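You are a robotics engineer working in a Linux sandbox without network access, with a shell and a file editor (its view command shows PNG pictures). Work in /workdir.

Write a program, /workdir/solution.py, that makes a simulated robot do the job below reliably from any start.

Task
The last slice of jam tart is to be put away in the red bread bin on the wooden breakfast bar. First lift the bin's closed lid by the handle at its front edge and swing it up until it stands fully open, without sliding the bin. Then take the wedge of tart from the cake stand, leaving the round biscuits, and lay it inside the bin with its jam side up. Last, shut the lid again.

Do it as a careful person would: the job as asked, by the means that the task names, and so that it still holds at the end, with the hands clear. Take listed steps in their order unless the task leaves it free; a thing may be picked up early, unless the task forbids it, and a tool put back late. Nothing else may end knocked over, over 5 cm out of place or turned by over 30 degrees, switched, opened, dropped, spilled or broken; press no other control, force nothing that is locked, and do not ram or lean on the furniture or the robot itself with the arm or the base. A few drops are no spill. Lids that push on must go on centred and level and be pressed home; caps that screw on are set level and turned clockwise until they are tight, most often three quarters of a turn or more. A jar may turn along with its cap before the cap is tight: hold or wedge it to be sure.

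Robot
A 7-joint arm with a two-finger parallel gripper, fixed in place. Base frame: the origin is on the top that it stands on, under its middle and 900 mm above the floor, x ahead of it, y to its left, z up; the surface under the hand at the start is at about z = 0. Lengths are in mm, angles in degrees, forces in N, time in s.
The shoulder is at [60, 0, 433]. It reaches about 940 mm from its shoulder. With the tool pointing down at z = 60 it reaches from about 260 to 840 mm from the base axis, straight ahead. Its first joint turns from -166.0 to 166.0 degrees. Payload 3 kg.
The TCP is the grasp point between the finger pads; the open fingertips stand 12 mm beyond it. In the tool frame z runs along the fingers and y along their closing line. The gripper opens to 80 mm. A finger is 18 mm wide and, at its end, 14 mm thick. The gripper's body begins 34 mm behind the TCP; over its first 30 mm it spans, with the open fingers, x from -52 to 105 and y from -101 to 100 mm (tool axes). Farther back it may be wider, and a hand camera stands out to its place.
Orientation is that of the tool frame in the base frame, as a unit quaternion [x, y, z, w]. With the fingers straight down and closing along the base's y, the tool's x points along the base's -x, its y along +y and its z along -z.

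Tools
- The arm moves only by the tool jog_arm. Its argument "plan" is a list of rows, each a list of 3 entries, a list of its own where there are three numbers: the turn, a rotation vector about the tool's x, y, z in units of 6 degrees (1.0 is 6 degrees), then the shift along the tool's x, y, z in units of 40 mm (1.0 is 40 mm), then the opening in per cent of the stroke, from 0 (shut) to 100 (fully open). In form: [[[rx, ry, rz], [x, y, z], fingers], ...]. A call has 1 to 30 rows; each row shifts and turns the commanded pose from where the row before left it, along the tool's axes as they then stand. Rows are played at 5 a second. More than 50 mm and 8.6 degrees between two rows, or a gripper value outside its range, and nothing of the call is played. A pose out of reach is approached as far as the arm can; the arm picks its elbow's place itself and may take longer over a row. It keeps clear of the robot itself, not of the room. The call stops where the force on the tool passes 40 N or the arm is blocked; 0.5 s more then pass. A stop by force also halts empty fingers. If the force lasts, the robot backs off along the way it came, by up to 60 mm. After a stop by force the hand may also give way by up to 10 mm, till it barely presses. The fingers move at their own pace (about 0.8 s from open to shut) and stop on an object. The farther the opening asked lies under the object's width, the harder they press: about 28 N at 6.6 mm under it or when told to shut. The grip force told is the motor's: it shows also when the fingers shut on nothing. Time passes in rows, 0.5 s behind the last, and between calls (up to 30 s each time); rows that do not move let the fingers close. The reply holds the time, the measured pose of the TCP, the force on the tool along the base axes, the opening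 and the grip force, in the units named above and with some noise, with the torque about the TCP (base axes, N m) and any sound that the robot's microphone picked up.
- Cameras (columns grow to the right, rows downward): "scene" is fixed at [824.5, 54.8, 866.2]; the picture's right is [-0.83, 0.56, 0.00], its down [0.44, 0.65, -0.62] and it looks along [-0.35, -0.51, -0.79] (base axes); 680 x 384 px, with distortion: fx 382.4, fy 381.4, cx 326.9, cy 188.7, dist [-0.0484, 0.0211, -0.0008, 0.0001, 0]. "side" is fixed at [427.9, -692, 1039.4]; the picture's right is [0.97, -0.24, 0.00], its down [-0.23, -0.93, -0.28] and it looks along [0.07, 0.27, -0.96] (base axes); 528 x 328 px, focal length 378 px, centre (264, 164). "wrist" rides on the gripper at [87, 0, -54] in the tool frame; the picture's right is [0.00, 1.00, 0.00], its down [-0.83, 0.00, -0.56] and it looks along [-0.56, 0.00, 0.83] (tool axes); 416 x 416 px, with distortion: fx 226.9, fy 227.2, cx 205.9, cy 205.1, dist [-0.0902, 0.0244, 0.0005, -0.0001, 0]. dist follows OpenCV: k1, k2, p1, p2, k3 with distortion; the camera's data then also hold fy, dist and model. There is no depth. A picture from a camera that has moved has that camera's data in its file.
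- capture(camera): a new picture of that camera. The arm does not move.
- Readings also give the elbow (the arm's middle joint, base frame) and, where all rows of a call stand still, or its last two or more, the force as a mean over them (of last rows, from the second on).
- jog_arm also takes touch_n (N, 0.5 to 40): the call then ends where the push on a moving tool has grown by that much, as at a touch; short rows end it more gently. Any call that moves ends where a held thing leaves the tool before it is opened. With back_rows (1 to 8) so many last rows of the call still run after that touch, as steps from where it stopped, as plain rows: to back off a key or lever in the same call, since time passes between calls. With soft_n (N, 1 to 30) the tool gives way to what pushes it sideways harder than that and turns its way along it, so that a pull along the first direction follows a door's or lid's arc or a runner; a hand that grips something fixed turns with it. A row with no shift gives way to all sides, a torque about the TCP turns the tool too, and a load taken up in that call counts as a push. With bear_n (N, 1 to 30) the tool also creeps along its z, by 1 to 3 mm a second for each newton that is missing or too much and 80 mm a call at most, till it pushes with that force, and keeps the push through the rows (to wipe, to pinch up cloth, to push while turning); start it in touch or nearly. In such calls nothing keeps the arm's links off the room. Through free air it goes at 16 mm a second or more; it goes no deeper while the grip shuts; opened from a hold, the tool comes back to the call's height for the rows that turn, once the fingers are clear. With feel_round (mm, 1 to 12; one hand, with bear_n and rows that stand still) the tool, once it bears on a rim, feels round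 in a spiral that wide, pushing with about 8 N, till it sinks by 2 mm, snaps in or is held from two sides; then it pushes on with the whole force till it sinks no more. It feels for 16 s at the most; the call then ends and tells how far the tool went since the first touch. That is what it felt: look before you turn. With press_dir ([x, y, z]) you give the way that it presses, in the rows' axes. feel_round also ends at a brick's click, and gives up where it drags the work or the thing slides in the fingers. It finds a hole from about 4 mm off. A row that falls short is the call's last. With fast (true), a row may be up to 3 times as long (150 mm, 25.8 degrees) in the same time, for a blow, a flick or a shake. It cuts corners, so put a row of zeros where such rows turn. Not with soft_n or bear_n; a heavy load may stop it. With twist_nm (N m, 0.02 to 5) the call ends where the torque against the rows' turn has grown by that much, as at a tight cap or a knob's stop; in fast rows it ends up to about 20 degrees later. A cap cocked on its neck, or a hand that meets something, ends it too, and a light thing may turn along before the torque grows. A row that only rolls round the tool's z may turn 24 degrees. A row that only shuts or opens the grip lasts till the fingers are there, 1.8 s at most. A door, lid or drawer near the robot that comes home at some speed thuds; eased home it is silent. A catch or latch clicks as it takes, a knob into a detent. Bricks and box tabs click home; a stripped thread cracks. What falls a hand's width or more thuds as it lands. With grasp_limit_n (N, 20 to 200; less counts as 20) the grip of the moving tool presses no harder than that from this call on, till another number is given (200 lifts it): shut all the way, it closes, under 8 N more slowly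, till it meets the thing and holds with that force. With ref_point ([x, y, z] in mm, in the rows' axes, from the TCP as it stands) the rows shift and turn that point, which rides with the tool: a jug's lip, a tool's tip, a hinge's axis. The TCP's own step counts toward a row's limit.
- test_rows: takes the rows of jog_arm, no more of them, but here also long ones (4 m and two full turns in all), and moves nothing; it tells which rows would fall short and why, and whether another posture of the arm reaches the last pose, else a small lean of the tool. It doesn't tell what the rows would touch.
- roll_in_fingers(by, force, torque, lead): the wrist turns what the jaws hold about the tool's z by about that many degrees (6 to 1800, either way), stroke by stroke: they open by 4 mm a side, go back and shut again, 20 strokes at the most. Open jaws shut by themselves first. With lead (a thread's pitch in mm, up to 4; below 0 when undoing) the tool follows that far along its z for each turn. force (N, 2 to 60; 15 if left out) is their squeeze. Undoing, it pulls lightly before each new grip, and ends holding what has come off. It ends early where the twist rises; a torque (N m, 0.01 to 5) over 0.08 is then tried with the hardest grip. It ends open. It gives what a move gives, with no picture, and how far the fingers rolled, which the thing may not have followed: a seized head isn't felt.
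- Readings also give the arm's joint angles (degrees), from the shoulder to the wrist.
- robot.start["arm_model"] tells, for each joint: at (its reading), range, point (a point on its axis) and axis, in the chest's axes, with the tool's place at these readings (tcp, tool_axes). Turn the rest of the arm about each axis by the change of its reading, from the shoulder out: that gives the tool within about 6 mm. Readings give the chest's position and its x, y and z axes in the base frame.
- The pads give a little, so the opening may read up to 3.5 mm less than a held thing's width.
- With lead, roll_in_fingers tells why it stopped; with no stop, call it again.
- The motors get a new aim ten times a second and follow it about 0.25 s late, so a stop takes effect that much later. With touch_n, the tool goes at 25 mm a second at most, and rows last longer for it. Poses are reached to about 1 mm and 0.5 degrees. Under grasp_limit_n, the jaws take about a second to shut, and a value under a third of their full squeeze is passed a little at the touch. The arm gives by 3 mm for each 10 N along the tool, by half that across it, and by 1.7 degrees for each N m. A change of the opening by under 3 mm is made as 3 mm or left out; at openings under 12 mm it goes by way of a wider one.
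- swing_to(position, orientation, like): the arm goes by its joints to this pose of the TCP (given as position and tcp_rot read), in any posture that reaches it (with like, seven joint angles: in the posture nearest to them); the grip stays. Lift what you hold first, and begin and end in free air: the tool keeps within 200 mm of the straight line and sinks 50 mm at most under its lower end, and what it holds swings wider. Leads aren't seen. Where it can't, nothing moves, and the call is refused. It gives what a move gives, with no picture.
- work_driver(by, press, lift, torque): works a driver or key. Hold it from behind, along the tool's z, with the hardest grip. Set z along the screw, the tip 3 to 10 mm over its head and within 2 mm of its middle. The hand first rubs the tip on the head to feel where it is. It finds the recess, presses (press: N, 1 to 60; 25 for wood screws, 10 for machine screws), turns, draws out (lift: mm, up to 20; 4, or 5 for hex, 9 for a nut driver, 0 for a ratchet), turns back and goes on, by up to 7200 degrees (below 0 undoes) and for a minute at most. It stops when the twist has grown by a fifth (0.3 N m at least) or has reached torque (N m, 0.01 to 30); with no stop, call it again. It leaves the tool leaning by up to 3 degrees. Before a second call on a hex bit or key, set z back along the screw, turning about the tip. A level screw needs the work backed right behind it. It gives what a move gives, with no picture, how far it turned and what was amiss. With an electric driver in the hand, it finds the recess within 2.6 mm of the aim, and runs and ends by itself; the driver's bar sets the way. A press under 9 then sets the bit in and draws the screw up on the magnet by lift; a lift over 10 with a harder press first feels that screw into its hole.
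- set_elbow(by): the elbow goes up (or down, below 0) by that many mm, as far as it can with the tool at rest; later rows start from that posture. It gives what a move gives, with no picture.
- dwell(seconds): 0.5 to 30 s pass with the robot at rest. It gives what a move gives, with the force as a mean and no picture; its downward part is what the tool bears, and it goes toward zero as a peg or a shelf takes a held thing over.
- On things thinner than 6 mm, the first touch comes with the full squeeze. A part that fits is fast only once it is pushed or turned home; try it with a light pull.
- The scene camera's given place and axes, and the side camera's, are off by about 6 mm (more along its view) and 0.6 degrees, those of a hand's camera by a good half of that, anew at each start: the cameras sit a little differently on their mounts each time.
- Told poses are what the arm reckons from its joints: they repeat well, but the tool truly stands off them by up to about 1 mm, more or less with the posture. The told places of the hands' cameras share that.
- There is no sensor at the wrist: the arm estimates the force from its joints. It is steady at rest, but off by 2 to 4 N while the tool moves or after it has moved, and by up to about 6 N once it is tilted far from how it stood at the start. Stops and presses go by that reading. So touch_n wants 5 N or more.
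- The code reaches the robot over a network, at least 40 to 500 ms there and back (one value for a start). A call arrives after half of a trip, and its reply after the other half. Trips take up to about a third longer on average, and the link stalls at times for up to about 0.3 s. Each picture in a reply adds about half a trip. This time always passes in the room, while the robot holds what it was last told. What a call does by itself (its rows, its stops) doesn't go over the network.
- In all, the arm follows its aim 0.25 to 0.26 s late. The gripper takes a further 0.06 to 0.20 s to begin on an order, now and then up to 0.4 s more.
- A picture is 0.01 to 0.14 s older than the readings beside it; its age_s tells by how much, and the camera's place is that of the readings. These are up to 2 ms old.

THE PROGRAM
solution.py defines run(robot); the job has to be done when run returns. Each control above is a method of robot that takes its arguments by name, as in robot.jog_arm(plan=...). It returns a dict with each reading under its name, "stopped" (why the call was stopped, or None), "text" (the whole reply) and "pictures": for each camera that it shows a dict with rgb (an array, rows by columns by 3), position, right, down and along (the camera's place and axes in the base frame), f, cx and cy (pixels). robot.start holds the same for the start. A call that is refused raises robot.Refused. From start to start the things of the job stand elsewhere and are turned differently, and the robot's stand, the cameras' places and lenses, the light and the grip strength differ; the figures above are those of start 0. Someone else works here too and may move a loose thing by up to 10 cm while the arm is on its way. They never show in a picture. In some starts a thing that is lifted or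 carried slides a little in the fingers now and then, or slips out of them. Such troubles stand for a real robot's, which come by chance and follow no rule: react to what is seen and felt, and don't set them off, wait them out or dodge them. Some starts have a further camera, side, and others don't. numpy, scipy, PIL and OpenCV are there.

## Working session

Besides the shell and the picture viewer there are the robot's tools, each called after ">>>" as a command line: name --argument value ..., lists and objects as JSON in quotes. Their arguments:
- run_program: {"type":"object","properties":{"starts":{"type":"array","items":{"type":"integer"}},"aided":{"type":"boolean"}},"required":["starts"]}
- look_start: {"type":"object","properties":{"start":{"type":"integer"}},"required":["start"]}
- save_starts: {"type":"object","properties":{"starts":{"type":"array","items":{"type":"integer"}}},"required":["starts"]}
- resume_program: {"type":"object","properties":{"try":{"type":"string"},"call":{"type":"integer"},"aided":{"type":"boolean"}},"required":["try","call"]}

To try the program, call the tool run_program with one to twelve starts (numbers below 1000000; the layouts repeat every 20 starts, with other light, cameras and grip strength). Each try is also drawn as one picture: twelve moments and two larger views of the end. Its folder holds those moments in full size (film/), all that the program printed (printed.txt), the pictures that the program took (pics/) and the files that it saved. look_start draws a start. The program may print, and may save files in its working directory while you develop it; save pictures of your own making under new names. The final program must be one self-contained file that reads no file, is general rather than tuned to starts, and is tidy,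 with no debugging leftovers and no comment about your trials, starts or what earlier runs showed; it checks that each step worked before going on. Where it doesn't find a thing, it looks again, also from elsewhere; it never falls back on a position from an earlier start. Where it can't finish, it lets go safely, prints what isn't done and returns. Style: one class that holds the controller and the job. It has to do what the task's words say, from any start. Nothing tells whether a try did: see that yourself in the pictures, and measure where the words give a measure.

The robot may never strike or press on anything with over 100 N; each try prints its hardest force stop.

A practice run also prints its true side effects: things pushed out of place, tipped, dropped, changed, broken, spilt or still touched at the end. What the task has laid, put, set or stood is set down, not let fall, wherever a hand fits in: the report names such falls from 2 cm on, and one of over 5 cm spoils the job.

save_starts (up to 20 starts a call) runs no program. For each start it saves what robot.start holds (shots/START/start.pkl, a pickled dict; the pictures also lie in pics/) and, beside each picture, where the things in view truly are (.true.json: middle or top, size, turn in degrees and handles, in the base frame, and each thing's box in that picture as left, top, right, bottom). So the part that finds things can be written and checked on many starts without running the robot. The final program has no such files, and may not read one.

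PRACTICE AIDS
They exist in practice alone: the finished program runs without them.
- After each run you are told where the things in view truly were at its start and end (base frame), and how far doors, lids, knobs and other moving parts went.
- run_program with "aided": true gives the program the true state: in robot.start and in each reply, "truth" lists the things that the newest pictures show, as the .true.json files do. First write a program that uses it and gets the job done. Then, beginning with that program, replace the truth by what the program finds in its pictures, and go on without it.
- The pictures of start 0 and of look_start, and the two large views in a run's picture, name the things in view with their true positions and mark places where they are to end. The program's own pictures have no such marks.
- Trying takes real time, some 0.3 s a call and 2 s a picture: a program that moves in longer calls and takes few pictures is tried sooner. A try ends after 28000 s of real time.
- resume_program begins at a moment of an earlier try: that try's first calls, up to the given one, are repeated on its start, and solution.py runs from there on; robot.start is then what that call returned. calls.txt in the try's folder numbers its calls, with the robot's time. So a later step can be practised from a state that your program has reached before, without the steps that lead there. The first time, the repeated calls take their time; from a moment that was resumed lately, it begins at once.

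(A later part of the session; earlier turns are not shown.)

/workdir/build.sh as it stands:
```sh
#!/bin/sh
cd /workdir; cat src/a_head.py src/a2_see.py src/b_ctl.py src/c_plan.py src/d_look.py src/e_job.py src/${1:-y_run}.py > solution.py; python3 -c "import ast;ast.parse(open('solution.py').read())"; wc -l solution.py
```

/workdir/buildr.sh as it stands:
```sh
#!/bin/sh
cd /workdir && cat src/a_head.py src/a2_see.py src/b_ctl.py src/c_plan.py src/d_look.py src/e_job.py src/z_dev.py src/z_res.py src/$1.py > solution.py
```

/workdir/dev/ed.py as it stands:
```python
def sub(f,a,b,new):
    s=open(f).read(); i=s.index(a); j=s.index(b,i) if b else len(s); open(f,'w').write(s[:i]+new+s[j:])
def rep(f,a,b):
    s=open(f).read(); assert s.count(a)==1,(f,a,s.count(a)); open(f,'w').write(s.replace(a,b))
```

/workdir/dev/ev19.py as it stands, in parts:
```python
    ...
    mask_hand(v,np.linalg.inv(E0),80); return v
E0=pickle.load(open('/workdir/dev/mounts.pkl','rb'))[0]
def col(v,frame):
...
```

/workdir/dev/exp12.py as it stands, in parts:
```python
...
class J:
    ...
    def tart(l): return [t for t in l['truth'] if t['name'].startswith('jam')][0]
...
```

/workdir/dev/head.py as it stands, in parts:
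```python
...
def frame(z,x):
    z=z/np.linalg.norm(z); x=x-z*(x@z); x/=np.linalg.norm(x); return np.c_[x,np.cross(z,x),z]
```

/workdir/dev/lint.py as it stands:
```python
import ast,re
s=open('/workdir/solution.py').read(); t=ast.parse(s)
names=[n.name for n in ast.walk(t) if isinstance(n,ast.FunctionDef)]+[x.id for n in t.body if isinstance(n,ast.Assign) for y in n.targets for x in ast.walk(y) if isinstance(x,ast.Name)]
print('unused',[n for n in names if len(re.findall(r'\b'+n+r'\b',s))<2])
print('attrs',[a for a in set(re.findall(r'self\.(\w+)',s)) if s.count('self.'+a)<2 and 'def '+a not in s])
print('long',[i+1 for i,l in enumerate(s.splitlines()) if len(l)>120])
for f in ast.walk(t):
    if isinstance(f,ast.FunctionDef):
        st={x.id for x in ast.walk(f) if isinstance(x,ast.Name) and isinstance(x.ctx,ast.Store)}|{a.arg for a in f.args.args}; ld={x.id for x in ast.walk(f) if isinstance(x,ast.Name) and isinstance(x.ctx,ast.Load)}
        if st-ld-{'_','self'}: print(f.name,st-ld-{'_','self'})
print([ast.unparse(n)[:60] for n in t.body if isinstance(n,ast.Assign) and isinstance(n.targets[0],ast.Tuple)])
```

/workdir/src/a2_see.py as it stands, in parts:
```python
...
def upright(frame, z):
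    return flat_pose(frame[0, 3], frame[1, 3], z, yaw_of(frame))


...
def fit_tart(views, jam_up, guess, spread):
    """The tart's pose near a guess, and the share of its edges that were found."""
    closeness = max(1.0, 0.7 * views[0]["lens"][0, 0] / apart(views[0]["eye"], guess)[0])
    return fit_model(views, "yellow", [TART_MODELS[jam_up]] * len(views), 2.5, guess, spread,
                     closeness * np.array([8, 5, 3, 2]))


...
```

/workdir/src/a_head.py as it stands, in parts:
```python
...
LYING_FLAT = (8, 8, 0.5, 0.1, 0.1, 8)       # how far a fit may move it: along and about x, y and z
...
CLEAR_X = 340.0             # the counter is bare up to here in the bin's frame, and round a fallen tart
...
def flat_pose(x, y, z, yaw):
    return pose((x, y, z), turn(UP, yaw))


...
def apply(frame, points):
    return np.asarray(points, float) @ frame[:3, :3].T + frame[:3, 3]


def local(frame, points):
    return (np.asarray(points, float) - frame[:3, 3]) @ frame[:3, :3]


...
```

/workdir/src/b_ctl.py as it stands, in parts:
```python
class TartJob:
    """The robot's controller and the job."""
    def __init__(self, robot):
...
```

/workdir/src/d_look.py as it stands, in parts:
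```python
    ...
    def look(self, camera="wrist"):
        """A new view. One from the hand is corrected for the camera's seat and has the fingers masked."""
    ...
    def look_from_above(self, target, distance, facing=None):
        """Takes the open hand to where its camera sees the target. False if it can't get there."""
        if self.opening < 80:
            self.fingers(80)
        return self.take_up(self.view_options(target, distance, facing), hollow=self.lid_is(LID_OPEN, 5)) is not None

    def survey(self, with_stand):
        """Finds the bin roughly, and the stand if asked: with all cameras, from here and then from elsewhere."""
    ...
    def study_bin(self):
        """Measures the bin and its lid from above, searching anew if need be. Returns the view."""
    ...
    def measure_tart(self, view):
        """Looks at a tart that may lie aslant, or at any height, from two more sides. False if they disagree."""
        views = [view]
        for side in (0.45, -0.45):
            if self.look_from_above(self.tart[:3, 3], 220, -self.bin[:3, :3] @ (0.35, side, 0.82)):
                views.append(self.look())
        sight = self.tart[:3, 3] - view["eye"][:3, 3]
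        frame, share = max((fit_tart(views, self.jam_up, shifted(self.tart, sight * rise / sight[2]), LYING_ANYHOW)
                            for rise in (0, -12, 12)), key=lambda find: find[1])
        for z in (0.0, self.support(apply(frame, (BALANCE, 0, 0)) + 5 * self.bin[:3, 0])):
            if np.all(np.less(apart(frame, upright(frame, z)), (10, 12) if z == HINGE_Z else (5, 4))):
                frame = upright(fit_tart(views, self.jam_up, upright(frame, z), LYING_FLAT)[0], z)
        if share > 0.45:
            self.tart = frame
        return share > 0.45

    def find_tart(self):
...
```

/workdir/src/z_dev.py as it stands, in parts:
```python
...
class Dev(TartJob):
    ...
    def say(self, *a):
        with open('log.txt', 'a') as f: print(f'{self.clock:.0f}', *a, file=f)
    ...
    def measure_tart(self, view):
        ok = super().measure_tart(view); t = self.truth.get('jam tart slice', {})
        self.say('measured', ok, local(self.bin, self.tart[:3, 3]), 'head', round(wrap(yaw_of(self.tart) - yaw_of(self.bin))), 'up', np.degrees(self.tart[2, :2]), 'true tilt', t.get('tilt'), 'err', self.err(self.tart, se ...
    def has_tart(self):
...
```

```bash
cd /workdir && python3 - <<'EOF'
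import sys; sys.path.insert(0,'dev')
from ed import *
rep('src/d_look.py','''        if share > 0.45:
            self.tart = frame
        return share > 0.45
''','''        among_others = local(self.bin, frame[:3, 3])[0] > CLEAR_X
        agreed = share > (0.7 if among_others else 0.45)
        if agreed or among_others:
            self.tart = frame if agreed else None
        return agreed
''')
EOF
sed -n 118,140p src/d_look.py; grep -n "self.tart\b" src/c_plan.py src/d_look.py | head -30
cat > src/r9.py <<'EOF'
def run(robot):
    job = Dev.__new__(Dev); job.__init__(robot)
    job.survey(with_stand=True); job.study_bin()
    side = np.sign(local(job.bin, job.stand)[1])
    job.look_from_above(apply(job.bin, (370, side * 260, 0)), 320); v = job.look()
    a, b = [np.array(job.truth[f'calculator key {k}']['centre']) for k in (8, 5)]
    c = np.array(job.truth['calculator key 9']['centre'])
    mid = (a + c) / 2 + 1.15 * (a - b); yaw = np.degrees(np.arctan2(*(c - a)[1::-1]))
    for flip in (0, 180):
        job.jam_up = False; g = flat_pose(*mid[:2], 0, yaw + flip)
        job.tart = upright(fit_tart([v], False, g, LYING_FLAT)[0], 0); x = local(job.bin, job.tart[:3, 3])[0]
        keep = []; real = globals()['fit_tart']
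        globals()['fit_tart'] = lambda *a: (keep.append(real(*a)), keep[-1])[1]
        ok = TartJob.measure_tart(job, v); globals()['fit_tart'] = real
        print('x', round(x), ok, [round(k[1], 2) for k in keep], job.tart is None)
EOF
python3 - <<'EOF'
import sys; sys.path.insert(0,'/workdir/dev')
from ed import *
rep('/workdir/src/z_dev.py',"        self.say('measured', ok, local","        if self.tart is None: self.say('measured False, among others'); return ok\n        self.say('measured', ok, local")
EOF
./buildr.sh r9
```

```text
        return all(self.support(corner) == floor for corner in apply(self.tart, TART_OUTLINE))

    def measure_tart(self, view):
        """Looks at a tart that may lie aslant, or at any height, from two more sides. False if they disagree."""
        views = [view]
        for side in (0.45, -0.45):
            if self.look_from_above(self.tart[:3, 3], 220, -self.bin[:3, :3] @ (0.35, side, 0.82)):
                views.append(self.look())
        sight = self.tart[:3, 3] - view["eye"][:3, 3]
        frame, share = max((fit_tart(views, self.jam_up, shifted(self.tart, sight * rise / sight[2]), LYING_ANYHOW)
                            for rise in (0, -12, 12)), key=lambda find: find[1])
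        for z in (0.0, self.support(apply(frame, (BALANCE, 0, 0)) + 5 * self.bin[:3, 0])):
            if np.all(np.less(apart(frame, upright(frame, z)), (10, 12) if z == HINGE_Z else (5, 4))):
                frame = upright(fit_tart(views, self.jam_up, upright(frame, z), LYING_FLAT)[0], z)
        among_others = local(self.bin, frame[:3, 3])[0] > CLEAR_X
        agreed = share > (0.7 if among_others else 0.45)
        if agreed or among_others:
            self.tart = frame if agreed else None
        return agreed

    def find_tart(self):
        """Looks for the tart where it was last seen, then on the stand, in the bin and around them."""
        into_bin = -self.bin[:3, :3] @ (0.6, 0, 0.8)
src/c_plan.py:10:            out, _, ground = (0, 0, BAR_Z) if self.tart is None else local(self.bin, self.tart[:3, 3])
src/d_look.py:105:        finds = [(0.0, True, None) if self.tart is None else fit(self.jam_up, self.tart)]
src/d_look.py:114:            self.tart, self.jam_up = frame, jam_up
src/d_look.py:118:        return all(self.support(corner) == floor for corner in apply(self.tart, TART_OUTLINE))
src/d_look.py:124:            if self.look_from_above(self.tart[:3, 3], 220, -self.bin[:3, :3] @ (0.35, side, 0.82)):
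src/d_look.py:126:        sight = self.tart[:3, 3] - view["eye"][:3, 3]
src/d_look.py:127:        frame, share = max((fit_tart(views, self.jam_up, shifted(self.tart, sight * rise / sight[2]), LYING_ANYHOW)
src/d_look.py:135:            self.tart = frame if agreed else None
src/d_look.py:145:        if self.tart is not None:
src/d_look.py:146:            places.insert(0, (self.tart[:3, 3], None if self.lies_on(STAND_Z) else into_bin))
src/d_look.py:161:                self.tart, self.jam_up = frame, False
src/d_look.py:178:        front = local(self.bin, apply(self.tart, TART_OUTLINE))[:, 0].max()
```

>>> run_program --starts '[13,16,4]' --aided true

```text
start 13: the program ran to its end; ended at 24 s after 20 calls; force stops 0; side effects: none; picture: runs/061_start13/film.png
truly, at the start (base frame, mm): bread bin lid middle [278.0, -295.0, 136.0], turned to -0.0 degrees (shut 0.0, open 78.0); jam tart slice middle [226.0, -711.0, 109.0], turned -78.0 degrees; bread bin middle [345.0, -301.0, 113.0], turned -95.0 degrees; grater presser middle [-228.0, -697.0, 196.0], turned to -0.0 degrees (shut 0.0, open 120.0); calculator key 7 middle [-62.0, -476.0, 16.0], slid to -0.0 (shut 0.0, open 3.0); calculator key 8 middle [-59.0, -499.0, 16.0], slid to -0.0 (shut 0.0, open 3.0); calculator key 4 middle [-86.0, -479.0, 16.0], slid to -0.0 (shut 0.0, open 3.0); calculator key 5 middle [-83.0, -503.0, 16.0], slid to -0.0 (shut 0.0, open 3.0); calculator key 9 middle [-56.0, -523.0, 16.0], slid to -0.0 (shut 0.0, open 3.0); calculator key 1 middle [-111.0, -482.0, 16.0], slid to -0.0 (shut 0.0, open 3.0); calculator key 6 middle [-80.0, -526.0, 16.0], slid to -0.0 (shut 0.0, open 3.0); calculator key 2 middle [-107.0, -506.0, 16.0], slid to -0.0 (shut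 0.0, open 3.0); calculator divide key middle [-53.0, -547.0, 16.0], slid to -0.0 (shut 0.0, open 3.0); calculator key 3 middle [-104.0, -530.0, 16.0], slid to -0.0 (shut 0.0, open 3.0); calculator clear key middle [-135.0, -485.0, 16.0], slid to -0.0 (shut 0.0, open 3.0); grater crank middle [-222.0, -681.0, 121.0], turned to -0.0 degrees (shut 0.0, open 360.0)
truly, at the end (base frame, mm): bread bin lid middle [278.0, -295.0, 136.0], turned to -0.0 degrees (shut 0.0, open 78.0); jam tart slice middle [226.0, -711.0, 109.0], turned -78.0 degrees; bread bin middle [345.0, -301.0, 113.0], turned -95.0 degrees; calculator key 7 middle [-62.0, -476.0, 16.0], slid to -0.0 (shut 0.0, open 3.0); calculator key 8 middle [-59.0, -499.0, 16.0], slid to -0.0 (shut 0.0, open 3.0); calculator key 9 middle [-56.0, -523.0, 16.0], slid to -0.0 (shut 0.0, open 3.0); calculator key 4 middle [-86.0, -479.0, 16.0], slid to -0.0 (shut 0.0, open 3.0); calculator key 5 middle [-83.0, -503.0, 16.0], slid to -0.0 (shut 0.0, open 3.0); calculator key 6 middle [-80.0, -526.0, 16.0], slid to -0.0 (shut 0.0, open 3.0); calculator divide key middle [-53.0, -547.0, 16.0], slid to -0.0 (shut 0.0, open 3.0); calculator middle [-71.0, -513.0, 7.0], turned -82.0 degrees; calculator key 1 middle [-111.0, -482.0, 16.0], slid to -0.0 (shut 0.0, open 3.0); calculator key 2 middle [-107.0, -506.0, 16.0], slid to -0.0 (shut 0.0, open 3.0); calculator times key middle [-77.0, -550.0, 16.0], slid to -0.0 (shut 0.0, open 3.0); calculator key 3 middle [-104.0, -530.0, 16.0], slid to -0.0 (shut 0.0, open 3.0); calculator minus key middle [-101.0, -553.0, 16.0], slid to -0.0 (shut 0.0, open 3.0)
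truly, parts that move: bread bin lid turns from 0 (shut) to 78 (open) degrees: -0 at the start, -0 to -0 on the way, -0 at the end; grater presser turns from 0 (shut) to 120 (open) degrees: -0 at the start, -0 to -0 on the way, -0 at the end; calculator key 7 slides from 0 (shut) to 3 (open) mm: -0 at the start, -0 to -0 on the way, -0 at the end; calculator key 8 slides from 0 (shut) to 3 (open) mm: -0 at the start, -0 to -0 on the way, -0 at the end; calculator key 4 slides from 0 (shut) to 3 (open) mm: -0 at the start, -0 to -0 on the way, -0 at the end; calculator key 5 slides from 0 (shut) to 3 (open) mm: -0 at the start, -0 to -0 on the way, -0 at the end; calculator key 9 slides from 0 (shut) to 3 (open) mm: -0 at the start, -0 to -0 on the way, -0 at the end; calculator key 1 slides from 0 (shut) to 3 (open) mm: -0 at the start, -0 to -0 on the way, -0 at the end
x 395 False [np.float64(0.31), np.float64(0.26), np.float64(0.29)] True
x 400 False [np.float64(0.3), np.float64(0.14), np.float64(0.13)] True

start 16: the program ran to its end; ended at 26 s after 22 calls; force stops 0; side effects: none; picture: runs/061_start16/film.png
truly, at the start (base frame, mm): bread bin lid middle [313.0, -350.0, 136.0], turned to -0.0 degrees (shut 0.0, open 78.0); jam tart slice middle [250.0, -760.0, 109.0], turned -80.0 degrees; bread bin middle [379.0, -355.0, 113.0], turned -94.0 degrees; calculator divide key middle [-64.0, -536.0, 16.0], slid to -0.0 (shut 0.0, open 3.0); calculator key 9 middle [-66.0, -512.0, 16.0], slid to -0.0 (shut 0.0, open 3.0); calculator key 8 middle [-69.0, -488.0, 16.0], slid to -0.0 (shut 0.0, open 3.0); calculator times key middle [-88.0, -539.0, 16.0], slid to -0.0 (shut 0.0, open 3.0); calculator key 7 middle [-71.0, -464.0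, 16.0], slid to -0.0 (shut 0.0, open 3.0); calculator key 6 middle [-91.0, -515.0, 16.0], slid to -0.0 (shut 0.0, open 3.0); calculator key 5 middle [-93.0, -491.0, 16.0], slid to -0.0 (shut 0.0, open 3.0); calculator key 4 middle [-96.0, -467.0, 16.0], slid to -0.0 (shut 0.0, open 3.0); calculator middle [-82.0, -502.0, 7.0], turned -84.0 degrees; calculator minus key middle [-113.0, -541.0, 16.0], slid to -0.0 (shut 0.0, open 3.0); calculator key 3 middle [-115.0, -517.0, 16.0], slid to -0.0 (shut 0.0, open 3.0); calculator key 2 middle [-118.0, -493.0, 16.0], slid to -0.0 (shut 0.0, open 3.0); calculator key 1 middle [-120.0, -470.0, 16.0], slid to -0.0 (shut 0.0, open 3.0)
truly, at the end (base frame, mm): bread bin lid middle [313.0, -350.0, 136.0], turned to -0.0 degrees (shut 0.0, open 78.0); jam tart slice middle [250.0, -760.0, 109.0], turned -80.0 degrees; bread bin middle [379.0, -355.0, 113.0], turned -94.0 degrees; calculator key 7 middle [-71.0, -464.0, 16.0], slid to -0.0 (shut 0.0, open 3.0); calculator key 8 middle [-69.0, -488.0, 16.0], slid to -0.0 (shut 0.0, open 3.0); calculator key 9 middle [-66.0, -512.0, 16.0], slid to -0.0 (shut 0.0, open 3.0); calculator key 4 middle [-96.0, -467.0, 16.0], slid to -0.0 (shut 0.0, open 3.0); calculator key 5 middle [-93.0, -491.0, 16.0], slid to -0.0 (shut 0.0, open 3.0); calculator key 6 middle [-91.0, -515.0, 16.0], slid to -0.0 (shut 0.0, open 3.0); calculator divide key middle [-64.0, -536.0, 16.0], slid to -0.0 (shut 0.0, open 3.0); calculator middle [-82.0, -502.0, 7.0], turned -84.0 degrees; calculator key 1 middle [-120.0, -470.0, 16.0], slid to -0.0 (shut 0.0, open 3.0); calculator key 2 middle [-118.0, -493.0, 16.0], slid to -0.0 (shut 0.0, open 3.0); calculator times key middle [-88.0, -539.0, 16.0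], slid to -0.0 (shut 0.0, open 3.0); calculator key 3 middle [-115.0, -517.0, 16.0], slid to -0.0 (shut 0.0, open 3.0); calculator minus key middle [-113.0, -541.0, 16.0], slid to -0.0 (shut 0.0, open 3.0)
truly, parts that move: bread bin lid turns from 0 (shut) to 78 (open) degrees: -0 at the start, -0 to -0 on the way, -0 at the end; calculator divide key slides from 0 (shut) to 3 (open) mm: -0 at the start, -0 to -0 on the way, -0 at the end; calculator key 9 slides from 0 (shut) to 3 (open) mm: -0 at the start, -0 to -0 on the way, -0 at the end; calculator key 8 slides from 0 (shut) to 3 (open) mm: -0 at the start, -0 to -0 on the way, -0 at the end; calculator times key slides from 0 (shut) to 3 (open) mm: -0 at the start, -0 to -0 on the way, -0 at the end; calculator key 7 slides from 0 (shut) to 3 (open) mm: -0 at the start, -0 to -0 on the way, -0 at the end; calculator key 6 slides from 0 (shut) to 3 (open) mm: -0 at the start, -0 to -0 on the way, -0 at the end; calculator key 5 slides from 0 (shut) to 3 (open) mm: -0 at the start, -0 to -0 on the way, -0 at the end
x 446 False [np.float64(0.28), np.float64(0.18), np.float64(0.32)] True
x 443 False [np.float64(0.3), np.float64(0.21), np.float64(0.33)] True

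start 4: the program ran to its end; ended at 30 s after 20 calls; force stops 0; side effects: none; picture: runs/061_start4/film.png
truly, at the start (base frame, mm): bread bin lid middle [417.0, 615.0, 136.0], turned to -0.0 degrees (shut 0.0, open 78.0); jam tart slice middle [733.0, 279.0, 109.0], turned -32.0 degrees; bread bin middle [463.0, 663.0, 113.0], turned -44.0 degrees; grater presser middle [407.0, -96.0, 196.0], turned to -0.0 degrees (shut 0.0, open 120.0); grater crank middle [399.0, -81.0, 121.0], turned to -0.0 degrees (shut 0.0, open 360.0); calculator divide key middle [419.0, 135.0, 16.0], slid to -0.0 (shut 0.0, open 3.0); calculator times key middle [404.0, 115.0, 16.0], slid to -0.0 (shut 0.0, open 3.0); calculator key 9 middle [399.0, 149.0, 16.0], slid to -0.0 (shut 0.0, open 3.0); calculator key 6 middle [385.0, 129.0, 16.0], slid to -0.0 (shut 0.0, open 3.0); calculator minus key middle [390.0, 95.0, 16.0], slid to -0.0 (shut 0.0, open 3.0); calculator key 8 middle [380.0, 163.0, 16.0], slid to -0.0 (shut 0.0, open 3.0); calculator key 3 middle [370.0, 109.0, 16.0], slid to -0.0 (shut 0.0, open 3.0); calculator key 5 middle [365.0, 143.0, 16.0], slid to -0.0 (shut 0.0, open 3.0); calculator plus key middle [376.0, 75.0, 16.0], slid to -0.0 (shut 0.0, open 3.0); calculator key 7 middle [360.0, 177.0, 16.0], slid to -0.0 (shut 0.0, open 3.0); calculator key 2 middle [351.0, 123.0, 16.0], slid to -0.0 (shut 0.0, open 3.0)
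truly, at the end (base frame, mm): bread bin lid middle [417.0, 615.0, 136.0], turned to -0.0 degrees (shut 0.0, open 78.0); jam tart slice middle [733.0, 279.0, 109.0], turned -32.0 degrees; bread bin middle [463.0, 663.0, 113.0], turned -44.0 degrees; calculator key 8 middle [380.0, 163.0, 16.0], slid to -0.0 (shut 0.0, open 3.0); calculator key 7 middle [360.0, 177.0, 16.0], slid to -0.0 (shut 0.0, open 3.0); calculator key 9 middle [399.0, 149.0, 16.0], slid to -0.0 (shut 0.0, open 3.0); calculator key 5 middle [365.0, 143.0, 16.0], slid to -0.0 (shut 0.0, open 3.0); calculator key 4 middle [346.0, 157.0, 16.0], slid to -0.0 (shut 0.0, open 3.0); calculator key 6 middle [385.0, 129.0, 16.0], slid to -0.0 (shut 0.0, open 3.0); calculator divide key middle [419.0, 135.0, 16.0], slid to -0.0 (shut 0.0, open 3.0); calculator middle [381.0, 145.0, 7.0], turned -36.0 degrees; calculator key 2 middle [351.0, 123.0, 16.0], slid to -0.0 (shut 0.0, open 3.0); calculator times key middle [404.0, 115.0, 16.0], slid to -0.0 (shut 0.0, open 3.0); calculator key 1 middle [332.0, 137.0, 16.0], slid to -0.0 (shut 0.0, open 3.0); calculator key 3 middle [370.0, 109.0, 16.0], slid to -0.0 (shut 0.0, open 3.0); calculator minus key middle [390.0, 95.0, 16.0], slid to -0.0 (shut 0.0, open 3.0)
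truly, parts that move: bread bin lid turns from 0 (shut) to 78 (open) degrees: -0 at the start, -0 to -0 on the way, -0 at the end; grater presser turns from 0 (shut) to 120 (open) degrees: -0 at the start, -0 to -0 on the way, -0 at the end; grater crank turns from 0 (shut) to 360 (open) degrees: -0 at the start, -0 to -0 on the way, -0 at the end; calculator divide key slides from 0 (shut) to 3 (open) mm: -0 at the start, -0 to -0 on the way, -0 at the end; calculator times key slides from 0 (shut) to 3 (open) mm: -0 at the start, -0 to -0 on the way, -0 at the end; calculator key 9 slides from 0 (shut) to 3 (open) mm: -0 at the start, -0 to -0 on the way, -0 at the end; calculator key 6 slides from 0 (shut) to 3 (open) mm: -0 at the start, -0 to -0 on the way, -0 at the end; calculator minus key slides from 0 (shut) to 3 (open) mm: -0 at the start, -0 to -0 on the way, -0 at the end
x 425 False [np.float64(0.3), np.float64(0.21), np.float64(0.3)] True
x 425 False [np.float64(0.31), np.float64(0.18), np.float64(0.33)] True
```

```bash
cd /workdir && python3 - <<'EOF'
import sys; sys.path.insert(0,'dev')
from ed import *
sub('src/d_look.py','        among_others = local','    def find_tart','''        in_clutter = local(self.bin, frame[:3, 3])[0] > CLEAR_X     # other things there may look a little like it
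        if share > (0.7 if in_clutter else 0.45):
            self.tart = frame
            return True
        if in_clutter:
            self.tart = None
        return False

''')
EOF
./build.sh && python3 dev/lint.py && diff runs/058_start200/solution.py solution.py; grep -nE "open\(|pickle|truth|imwrite" solution.py; cp -r src bak/src_062
```

```text
1519 solution.py
unused ['__init__']
attrs []
long []
['TART_GRID, TART_PARTS = tart_plan()']
58a59,61
> # Where a fallen slice is looked for: x and y in the bin's frame, with y counted toward the stand.
> SEARCH_ON_BAR = [(90, 0), (230, 200), (240, 420), (200, -150)]
> SEARCH_ON_COUNTER = [(310, 0), (370, 220), (370, 440)]
1202c1205,1206
<         if share > 0.45:
---
>         in_clutter = local(self.bin, frame[:3, 3])[0] > CLEAR_X     # other things there may look a little like it
>         if share > (0.7 if in_clutter else 0.45):
1204c1208,1211
<         return share > 0.45
---
>             return True
>         if in_clutter:
>             self.tart = None
>         return False
1210,1211c1217,1219
<         places = [(self.stand, None)] + [(apply(self.bin, place), into_bin) for place in (
<             (90, 0, HINGE_Z), (230, side * 200, BAR_Z), (240, side * 420, BAR_Z), (200, -side * 150, BAR_Z))]
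---
>         places = [(self.stand, None)]
>         places += [(apply(self.bin, (x, side * y, BAR_Z)), into_bin) for x, y in SEARCH_ON_BAR]
>         places += [(apply(self.bin, (x, side * y, 0)), None) for x, y in SEARCH_ON_COUNTER]
```

>>> run_program --starts '[240,241,242,243,244,245,246,247,248,249]' --aided false

```text
start 240: the program ran to its end; ended at 186 s after 92 calls; force stops 0; side effects: none; picture: runs/062_start240/film.png
truly, at the start (base frame, mm): bread bin lid middle [674.0, -382.0, 136.0], turned to -0.0 degrees (shut 0.0, open 78.0); jam tart slice middle [382.0, -660.0, 109.0], turned -117.0 degrees; bread bin middle [730.0, -417.0, 113.0], turned -122.0 degrees; dipped biscuit middle [473.0, -631.0, 106.0], turned -149.0 degrees; dipped biscuit middle [479.0, -662.0, 117.0], turned -148.0 degrees; chocolate chip biscuit middle [445.0, -685.0, 106.0], turned -149.0 degrees; grater presser middle [25.0, -313.0, 196.0], turned to -0.0 degrees (shut 0.0, open 120.0); hard cheese piece middle [180.0, -471.0, 25.0], turned -117.0 degrees; cake stand middle [428.0, -674.0, 63.0], turned -129.0 degrees; calculator divide key middle [256.0, -305.0, 16.0], slid to -0.0 (shut 0.0, open 3.0); calculator key 9 middle [268.0, -285.0, 16.0], slid to -0.0 (shut 0.0, open 3.0); calculator times key middle [235.0, -293.0, 16.0], slid to -0.0 (shut 0.0, open 3.0); calculator key 8 middle [280.0, -264.0, 16.0], slid to -0.0 (shut 0.0, open 3.0); hard cheese piece middle [130.0, -486.0, 25.0], turned -117.0 degrees; calculator key 6 middle [247.0, -272.0, 16.0], slid to -0.0 (shut 0.0, open 3.0); calculator minus key middle [214.0, -280.0, 16.0], slid to -0.0 (shut 0.0, open 3.0)
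truly, at the end (base frame, mm): bread bin lid middle [674.0, -382.0, 136.0], turned to -0.0 degrees (shut 0.0, open 78.0); jam tart slice middle [698.0, -396.0, 39.0], turned -30.0 degrees; bread bin middle [730.0, -417.0, 113.0], turned -122.0 degrees
truly, parts that move: bread bin lid turns from 0 (shut) to 78 (open) degrees: -0 at the start, -0 to 78 on the way, -0 at the end; grater presser turns from 0 (shut) to 120 (open) degrees: -0 at the start, -0 to -0 on the way, -0 at the end; calculator divide key slides from 0 (shut) to 3 (open) mm: -0 at the start, -0 to -0 on the way, -0 at the end; calculator key 9 slides from 0 (shut) to 3 (open) mm: -0 at the start, -0 to -0 on the way, -0 at the end; calculator times key slides from 0 (shut) to 3 (open) mm: -0 at the start, -0 to -0 on the way, -0 at the end; calculator key 8 slides from 0 (shut) to 3 (open) mm: -0 at the start, -0 to -0 on the way, -0 at the end; calculator key 6 slides from 0 (shut) to 3 (open) mm: -0 at the start, -0 to -0 on the way, -0 at the end; calculator minus key slides from 0 (shut) to 3 (open) mm: -0 at the start, -0 to -0 on the way, -0 at the end
Done: the tart lies in the bin and the lid is shut.

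start 241: the program ran to its end; ended at 149 s after 88 calls; force stops 0; side effects: none; picture: runs/062_start241/film.png
truly, at the start (base frame, mm): bread bin lid middle [499.0, 530.0, 136.0], turned to -0.0 degrees (shut 0.0, open 78.0); jam tart slice middle [854.0, 146.0, 109.0], turned -35.0 degrees; bread bin middle [546.0, 576.0, 113.0], turned -46.0 degrees; nutcracker lever middle [-51.0, 367.0, 180.0], turned to 0.1 degrees (shut 0.0, open 55.0); walnut middle [194.0, 199.0, 21.0], turned 48.0 degrees; walnut middle [149.0, 191.0, 21.0], turned 172.0 degrees; walnut middle [169.0, 168.0, 21.0], turned -45.0 degrees; walnut middle [185.0, 140.0, 20.0], turned -48.0 degrees; nut dish middle [163.0, 173.0, 14.0], turned -47.0 degrees; walnut middle [144.0, 144.0, 19.0], turned -153.0 degrees; calculator key 7 middle [427.0, 120.0, 16.0], slid to -0.0 (shut 0.0, open 3.0)
truly, at the end (base frame, mm): bread bin lid middle [499.0, 530.0, 136.0], turned to -0.0 degrees (shut 0.0, open 78.0); jam tart slice middle [519.0, 546.0, 39.0], turned 46.0 degrees; bread bin middle [546.0, 576.0, 113.0], turned -46.0 degrees
truly, parts that move: bread bin lid turns from 0 (shut) to 78 (open) degrees: -0 at the start, -0 to 78 on the way, -0 at the end; nutcracker lever turns from 0 (shut) to 55 (open) degrees: 0.1 at the start, 0.1 to 0.1 on the way, 0.1 at the end; calculator key 7 slides from 0 (shut) to 3 (open) mm: -0 at the start, -0 to -0 on the way, -0 at the end; calculator key 4 slides from 0 (shut) to 3 (open) mm: -0 at the start, -0 to -0 on the way, -0 at the end; calculator key 8 slides from 0 (shut) to 3 (open) mm: -0 at the start, -0 to -0 on the way, -0 at the end; calculator key 1 slides from 0 (shut) to 3 (open) mm: -0 at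 the start, -0 to -0 on the way, -0 at the end; calculator key 5 slides from 0 (shut) to 3 (open) mm: -0 at the start, -0 to -0 on the way, -0 at the end; calculator key 9 slides from 0 (shut) to 3 (open) mm: -0 at the start, -0 to -0 on the way, -0 at the end
Done: the tart lies in the bin and the lid is shut.

start 242: the program ran to its end; ended at 12 s after 7 calls; force stops 0; side effects: none; picture: runs/062_start242/film.png
truly, at the start (base frame, mm): bread bin lid middle [88.0, 744.0, 136.0], turned to -0.0 degrees (shut 0.0, open 78.0); jam tart slice middle [512.0, 713.0, 109.0], turned 5.0 degrees; bread bin middle [85.0, 810.0, 113.0], turned 3.0 degrees; nutcracker lever middle [-287.0, 239.0, 180.0], turned to 0.1 degrees (shut 0.0, open 55.0)
truly, at the end (base frame, mm): bread bin lid middle [88.0, 744.0, 136.0], turned to -0.0 degrees (shut 0.0, open 78.0); jam tart slice middle [512.0, 713.0, 109.0], turned 5.0 degrees; bread bin middle [85.0, 810.0, 113.0], turned 3.0 degrees; nutcracker lever middle [-287.0, 239.0, 180.0], turned to 0.1 degrees (shut 0.0, open 55.0)
truly, parts that move: bread bin lid turns from 0 (shut) to 78 (open) degrees: -0 at the start, -0 to -0 on the way, -0 at the end; nutcracker lever turns from 0 (shut) to 55 (open) degrees: 0.1 at the start, 0.1 to 0.1 on the way, 0.1 at the end
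Not done: open the lid, lay the tart in the bin, shut the lid (the lid does not stand fully open).

start 243: the program ran to its end; ended at 150 s after 97 calls; force stops 0; side effects: none; picture: runs/062_start243/film.png
truly, at the start (base frame, mm): bread bin lid middle [371.0, 611.0, 136.0], turned to -0.0 degrees (shut 0.0, open 78.0); jam tart slice middle [706.0, 292.0, 109.0], turned -34.0 degrees; bread bin middle [409.0, 665.0, 113.0], turned -35.0 degrees; nutcracker lever middle [-115.0, 394.0, 180.0], turned to 0.1 degrees (shut 0.0, open 55.0)
truly, at the end (base frame, mm): bread bin lid middle [371.0, 611.0, 136.0], turned to -0.0 degrees (shut 0.0, open 78.0); jam tart slice middle [383.0, 633.0, 39.0], turned -124.0 degrees; bread bin middle [409.0, 665.0, 113.0], turned -35.0 degrees
truly, parts that move: bread bin lid turns from 0 (shut) to 78 (open) degrees: -0 at the start, -0 to 78 on the way, -0 at the end; nutcracker lever turns from 0 (shut) to 55 (open) degrees: 0.1 at the start, 0.1 to 0.1 on the way, 0.1 at the end; calculator key 7 slides from 0 (shut) to 3 (open) mm: -0 at the start, -0 to -0 on the way, -0 at the end; calculator key 4 slides from 0 (shut) to 3 (open) mm: -0 at the start, -0 to -0 on the way, -0 at the end; calculator key 8 slides from 0 (shut) to 3 (open) mm: -0 at the start, -0 to -0 on the way, -0 at the end; calculator key 1 slides from 0 (shut) to 3 (open) mm: -0 at the start, -0 to -0 on the way, -0 at the end; calculator key 5 slides from 0 (shut) to 3 (open) mm: -0 at the start, -0 to -0 on the way, -0 at the end; calculator key 9 slides from 0 (shut) to 3 (open) mm: -0 at the start, -0 to -0 on the way, -0 at the end
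Done: the tart lies in the bin and the lid is shut.

start 244: the program ran to its end; ended at 143 s after 84 calls; force stops 0; side effects: none; picture: runs/062_start244/film.png
truly, at the start (base frame, mm): bread bin lid middle [417.0, 615.0, 136.0], turned to -0.0 degrees (shut 0.0, open 78.0); jam tart slice middle [733.0, 279.0, 109.0], turned -32.0 degrees; bread bin middle [463.0, 663.0, 113.0], turned -44.0 degrees
truly, at the end (base frame, mm): bread bin lid middle [417.0, 615.0, 136.0], turned to -0.0 degrees (shut 0.0, open 78.0); jam tart slice middle [432.0, 635.0, 39.0], turned -133.0 degrees; bread bin middle [463.0, 663.0, 113.0], turned -44.0 degrees
truly, parts that move: bread bin lid turns from 0 (shut) to 78 (open) degrees: -0 at the start, -0 to 78 on the way, -0 at the end; calculator key 7 slides from 0 (shut) to 3 (open) mm: -0 at the start, -0 to -0 on the way, -0 at the end; calculator key 4 slides from 0 (shut) to 3 (open) mm: -0 at the start, -0 to -0 on the way, -0 at the end; calculator key 8 slides from 0 (shut) to 3 (open) mm: -0 at the start, -0 to -0 on the way, -0 at the end; calculator key 5 slides from 0 (shut) to 3 (open) mm: -0 at the start, -0 to -0 on the way, -0 at the end; calculator key 1 slides from 0 (shut) to 3 (open) mm: -0 at the start, -0 to -0 on the way, -0 at the end; calculator key 9 slides from 0 (shut) to 3 (open) mm: -0 at the start, -0 to -0 on the way, -0 at the end; calculator key 2 slides from 0 (shut) to 3 (open) mm: -0 at the start, -0 to -0 on the way, -0 at the end
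Done: the tart lies in the bin and the lid is shut.

start 245: the program ran to its end; ended at 137 s after 85 calls; force stops 0; side effects: none; picture: runs/062_start245/film.png
truly, at the start (base frame, mm): bread bin lid middle [348.0, 655.0, 136.0], turned to -0.0 degrees (shut 0.0, open 78.0); jam tart slice middle [710.0, 272.0, 109.0], turned -35.0 degrees; bread bin middle [396.0, 700.0, 113.0], turned -47.0 degrees; walnut middle [183.0, 179.0, 21.0], turned 48.0 degrees; walnut middle [139.0, 172.0, 21.0], turned 172.0 degrees; walnut middle [159.0, 149.0, 21.0], turned -45.0 degrees; nutcracker lever middle [-61.0, 347.0, 180.0], turned to 0.1 degrees (shut 0.0, open 55.0); walnut middle [175.0, 121.0, 20.0], turned -48.0 degrees; calculator key 7 middle [417.0, 102.0, 16.0], slid to -0.0 (shut 0.0, open 3.0); nut dish middle [153.0, 154.0, 14.0], turned -47.0 degrees; calculator key 4 middle [401.0, 83.0, 16.0], slid to -0.0 (shut 0.0, open 3.0)
truly, at the end (base frame, mm): bread bin lid middle [348.0, 654.0, 136.0], turned to -0.0 degrees (shut 0.0, open 78.0); jam tart slice middle [364.0, 670.0, 39.0], turned -135.0 degrees; bread bin middle [396.0, 699.0, 113.0], turned -47.0 degrees
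truly, parts that move: bread bin lid turns from 0 (shut) to 78 (open) degrees: -0 at the start, -0 to 78 on the way, -0 at the end; nutcracker lever turns from 0 (shut) to 55 (open) degrees: 0.1 at the start, 0.1 to 0.1 on the way, 0.1 at the end; calculator key 7 slides from 0 (shut) to 3 (open) mm: -0 at the start, -0 to -0 on the way, -0 at the end; calculator key 4 slides from 0 (shut) to 3 (open) mm: -0 at the start, -0 to -0 on the way, -0 at the end; calculator divide key slides from 0 (shut) to 3 (open) mm: -0 at the start, -0 to -0 on the way, -0 at the end; calculator key 9 slides from 0 (shut) to 3 (open) mm: -0 at the start, -0 to -0 on the way, -0 at the end; calculator key 8 slides from 0 (shut) to 3 (open) mm: -0 at the start, -0 to -0 on the way, -0 at the end; calculator times key slides from 0 (shut) to 3 (open) mm: -0 at the start, -0 to -0 on the way, -0 at the end
Done: the tart lies in the bin and the lid is shut.

start 246: the program ran to its end; ended at 133 s after 88 calls; force stops 0; side effects: none; picture: runs/062_start246/film.png
truly, at the start (base frame, mm): bread bin lid middle [275.0, -216.0, 136.0], turned to -0.0 degrees (shut 0.0, open 78.0); jam tart slice middle [288.0, -676.0, 109.0], turned -73.0 degrees; bread bin middle [342.0, -210.0, 113.0], turned -85.0 degrees
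truly, at the end (base frame, mm): bread bin lid middle [275.0, -216.0, 136.0], turned to -0.0 degrees (shut 0.0, open 78.0); jam tart slice middle [303.0, -215.0, 39.0], turned 7.0 degrees; bread bin middle [342.0, -210.0, 113.0], turned -85.0 degrees
truly, parts that move: bread bin lid turns from 0 (shut) to 78 (open) degrees: -0 at the start, -0 to 78 on the way, -0 at the end; calculator divide key slides from 0 (shut) to 3 (open) mm: -0 at the start, -0 to -0 on the way, -0 at the end; calculator key 9 slides from 0 (shut) to 3 (open) mm: -0 at the start, -0 to -0 on the way, -0 at the end; calculator key 8 slides from 0 (shut) to 3 (open) mm: -0 at the start, -0 to -0 on the way, -0 at the end; calculator times key slides from 0 (shut) to 3 (open) mm: -0 at the start, -0 to -0 on the way, -0 at the end
Done: the tart lies in the bin and the lid is shut.

start 247: the program ran to its end; ended at 146 s after 89 calls; force stops 0; side effects: none; picture: runs/062_start247/film.png
truly, at the start (base frame, mm): bread bin lid middle [363.0, 678.0, 136.0], turned to -0.0 degrees (shut 0.0, open 78.0); jam tart slice middle [666.0, 330.0, 109.0], turned -34.0 degrees; bread bin middle [411.0, 724.0, 113.0], turned -46.0 degrees; nutcracker lever middle [-115.0, 394.0, 180.0], turned to 0.1 degrees (shut 0.0, open 55.0); lever nutcracker middle [-94.0, 363.0, 39.0], turned 34.0 degrees
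truly, at the end (base frame, mm): bread bin lid middle [363.0, 678.0, 136.0], turned to -0.0 degrees (shut 0.0, open 78.0); jam tart slice middle [366.0, 682.0, 39.0], turned 16.0 degrees; bread bin middle [411.0, 724.0, 113.0], turned -46.0 degrees
truly, parts that move: bread bin lid turns from 0 (shut) to 78 (open) degrees: -0 at the start, -0 to 78 on the way, -0 at the end; nutcracker lever turns from 0 (shut) to 55 (open) degrees: 0.1 at the start, 0.1 to 0.1 on the way, 0.1 at the end; calculator key 7 slides from 0 (shut) to 3 (open) mm: -0 at the start, -0 to -0 on the way, -0 at the end; calculator divide key slides from 0 (shut) to 3 (open) mm: -0 at the start, -0 to -0 on the way, -0 at the end; calculator key 9 slides from 0 (shut) to 3 (open) mm: -0 at the start, -0 to -0 on the way, -0 at the end; calculator key 8 slides from 0 (shut) to 3 (open) mm: -0 at the start, -0 to -0 on the way, -0 at the end; calculator times key slides from 0 (shut) to 3 (open) mm: -0 at the start, -0 to -0 on the way, -0 at the end; calculator key 6 slides from 0 (shut) to 3 (open) mm: -0 at the start, -0 to -0 on the way, -0 at the end
Done: the tart lies in the bin and the lid is shut.

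start 248: the program ran to its end; ended at 185 s after 127 calls; force stops 0; side effects: none; picture: runs/062_start248/film.png
truly, at the start (base frame, mm): bread bin lid middle [468.0, 515.0, 136.0], turned to -0.0 degrees (shut 0.0, open 78.0); jam tart slice middle [760.0, 150.0, 109.0], turned 131.0 degrees; bread bin middle [521.0, 555.0, 113.0], turned -53.0 degrees; nutcracker lever middle [-33.0, 345.0, 180.0], turned to 0.1 degrees (shut 0.0, open 55.0)
truly, at the end (base frame, mm): bread bin lid middle [468.0, 515.0, 136.0], turned to -0.0 degrees (shut 0.0, open 78.0); jam tart slice middle [490.0, 533.0, 39.0], turned 39.0 degrees; bread bin middle [521.0, 555.0, 113.0], turned -53.0 degrees
truly, parts that move: bread bin lid turns from 0 (shut) to 78 (open) degrees: -0 at the start, -0 to 78 on the way, -0 at the end; nutcracker lever turns from 0 (shut) to 55 (open) degrees: 0.1 at the start, 0.1 to 0.1 on the way, 0.1 at the end; calculator key 7 slides from 0 (shut) to 3 (open) mm: -0 at the start, -0 to -0 on the way, -0 at the end; calculator key 4 slides from 0 (shut) to 3 (open) mm: -0 at the start, -0 to -0 on the way, -0 at the end; calculator key 8 slides from 0 (shut) to 3 (open) mm: -0 at the start, -0 to -0 on the way, -0 at the end; calculator key 1 slides from 0 (shut) to 3 (open) mm: -0 at the start, -0 to -0 on the way, -0 at the end; calculator key 5 slides from 0 (shut) to 3 (open) mm: -0 at the start, -0 to -0 on the way, -0 at the end; calculator key 9 slides from 0 (shut) to 3 (open) mm: -0 at the start, -0 to -0 on the way, -0 at the end
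Done: the tart lies in the bin and the lid is shut.

start 249: the program ran to its end; ended at 132 s after 84 calls; force stops 0; side effects: none; picture: runs/062_start249/film.png
truly, at the start (base frame, mm): bread bin lid middle [350.0, 624.0, 136.0], turned to -0.0 degrees (shut 0.0, open 78.0); jam tart slice middle [674.0, 341.0, 109.0], turned -33.0 degrees; bread bin middle [395.0, 673.0, 113.0], turned -43.0 degrees; dipped biscuit middle [656.0, 434.0, 106.0], turned -65.0 degrees; walnut middle [161.0, 220.0, 21.0], turned 50.0 degrees
truly, at the end (base frame, mm): bread bin lid middle [350.0, 624.0, 136.0], turned to -0.0 degrees (shut 0.0, open 78.0); jam tart slice middle [365.0, 645.0, 39.0], turned -131.0 degrees; bread bin middle [396.0, 673.0, 113.0], turned -43.0 degrees
truly, parts that move: bread bin lid turns from 0 (shut) to 78 (open) degrees: -0 at the start, -0 to 78 on the way, -0 at the end; nutcracker lever turns from 0 (shut) to 55 (open) degrees: 0.1 at the start, 0.1 to 0.1 on the way, 0.1 at the end; calculator key 7 slides from 0 (shut) to 3 (open) mm: -0 at the start, -0 to -0 on the way, -0 at the end; calculator key 4 slides from 0 (shut) to 3 (open) mm: -0 at the start, -0 to -0 on the way, -0 at the end; calculator key 8 slides from 0 (shut) to 3 (open) mm: -0 at the start, -0 to -0 on the way, -0 at the end; calculator key 1 slides from 0 (shut) to 3 (open) mm: -0 at the start, -0 to -0 on the way, -0 at the end; calculator key 5 slides from 0 (shut) to 3 (open) mm: -0 at the start, -0 to -0 on the way, -0 at the end; calculator divide key slides from 0 (shut) to 3 (open) mm: -0 at the start, -0 to -0 on the way, -0 at the end
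Done: the tart lies in the bin and the lid is shut.
```

View /workdir/runs/062_start242/film.png

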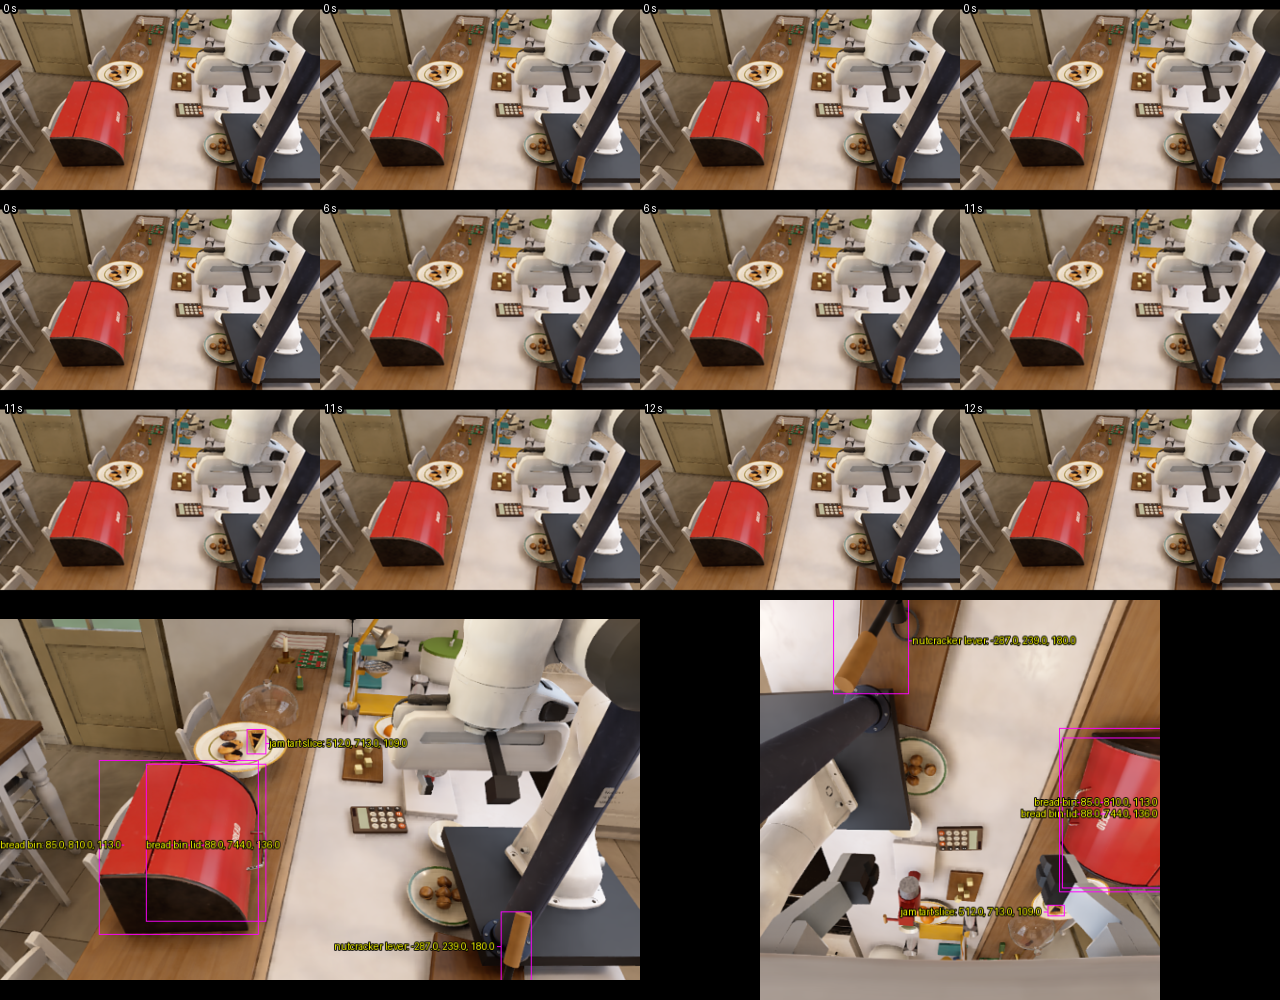

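```bash
cd /workdir && cat runs/062_start242/calls.txt; ls runs/062_start242/pics; cat dev/kin.py | head -20; sed -n 1,25p dev/pt10.py
```

```text
1 0.2 s capture
2 0.6 s capture
3 1.2 s capture
4 3.4 s capture
5 6.1 s capture
6 8.7 s capture
7 11.4 s capture
000_scene.json
000_scene.png
000_side.json
000_side.png
000_wrist.json
000_wrist.png
001_scene.json
001_scene.png
002_wrist.json
002_wrist.png
003_side.json
003_side.png
004_wrist.json
004_wrist.png
005_wrist.json
005_wrist.png
007_wrist.json
007_wrist.png
008_wrist.json
008_wrist.png
import pickle,json,glob,numpy as np
from scipy.spatial.transform import Rotation as Rot
def load(s):
    d=pickle.load(open(f'/workdir/shots/{s}/start.pkl','rb'))
    T={}
    for f in glob.glob(f'/workdir/shots/{s}/pics/*.true.json'):
        for t in json.load(open(f))['things']: T[t['name']]=t
    return d,T
class Arm:
    def __init__(s,start):
        m=start['arm_model']; c=np.array(start['chest position'])
        s.at=np.radians(m['at']); s.lim=np.radians(m['range'])
        s.pt=np.array(m['point'])+c; s.ax=np.array(m['axis']); s.ax/=np.linalg.norm(s.ax,axis=1)[:,None]
        s.p0=np.array(m['tcp'])+c; s.R0=np.array(m['tool_axes']).T
    def fk(s,q):
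        R=np.eye(3);t=np.zeros(3);P=[];A=[]
        for i in range(7):
            P.append(R@s.pt[i]+t);A.append(R@s.ax[i])
            Ri=Rot.from_rotvec(s.ax[i]*(q[i]-s.at[i])).as_matrix()
            t=t+R@(s.pt[i]-Ri@s.pt[i]);R=R@Ri
from pt import *
def diag(p,goal,hollow):
    ends=np.array([p.q,goal]); vias=[ends]
    for rise in (70,150,260):
        tools=forward(p.chain,vias[-1])[0]
        spoke=(tools[:,:3,3]-p.chain["points"][0])*(1,1,0)
        tools[:,:3,3]+=0.25*spoke*(480/np.linalg.norm(spoke,axis=1,keepdims=True)-1)*(rise>70)
        tools[:,2,3]=forward(p.chain,ends)[0][:,2,3]+rise
        vias.append(inverse(p.chain,vias[-1],tools,8)[0])
    q=np.array([v[0] for v in vias]+[v[1] for v in vias[::-1]]); tools,_,_,links=forward(p.chain,q); c,r=arm_balls(p.chain,links)
    print('   hand',p.hand_room(tools,hollow),'arm',(p.room(c,hollow)-r).min(-1),'cost',p.posture_cost(q,hollow),'q',np.degrees(q[0]),np.degrees(q[3]))
for run in ('040_start146','040_start151'):
    S=pickle.load(open(f'/workdir/runs/{run}/shots.pkl','rb')); p,t=setup(int(run[9:])%20); p.balance=13
    s=S[42 if '146' in run else 25]; p.bin,p.stand,p.tart,p.camera=s['bin'],s['stand'],s['tart'],s['camera']
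    places=PLACES if '146' in run else [(0,45,143)]
    r=p.rank(p.carry_options(p.tart,places),True)
    for (grip,route),Q in r[:3]:
        p.q=Q[-1]; T=p.carry_path(s['tart'],np.eye(4),route)[-1]; p.tart=T
        v=p.rank(p.view_options(T[:3,3],320,-p.bin[:3,:3]@(0.6,0,0.8)),True)
        ok=p.transit(v[0][1][0],True) is not None
        print(run,grip[0,0],grip[0,2],np.array(route),ok,local(p.bin,forward(p.chain,Q[-1:])[0][0][:3,3]))
        if not ok: diag(p,v[0][1][0],True)
```

>>> save_starts --starts '[242]'

```text
shots/242: start.pkl, pics/000_scene.true.json, pics/000_wrist.true.json, pics/000_side.true.json
```

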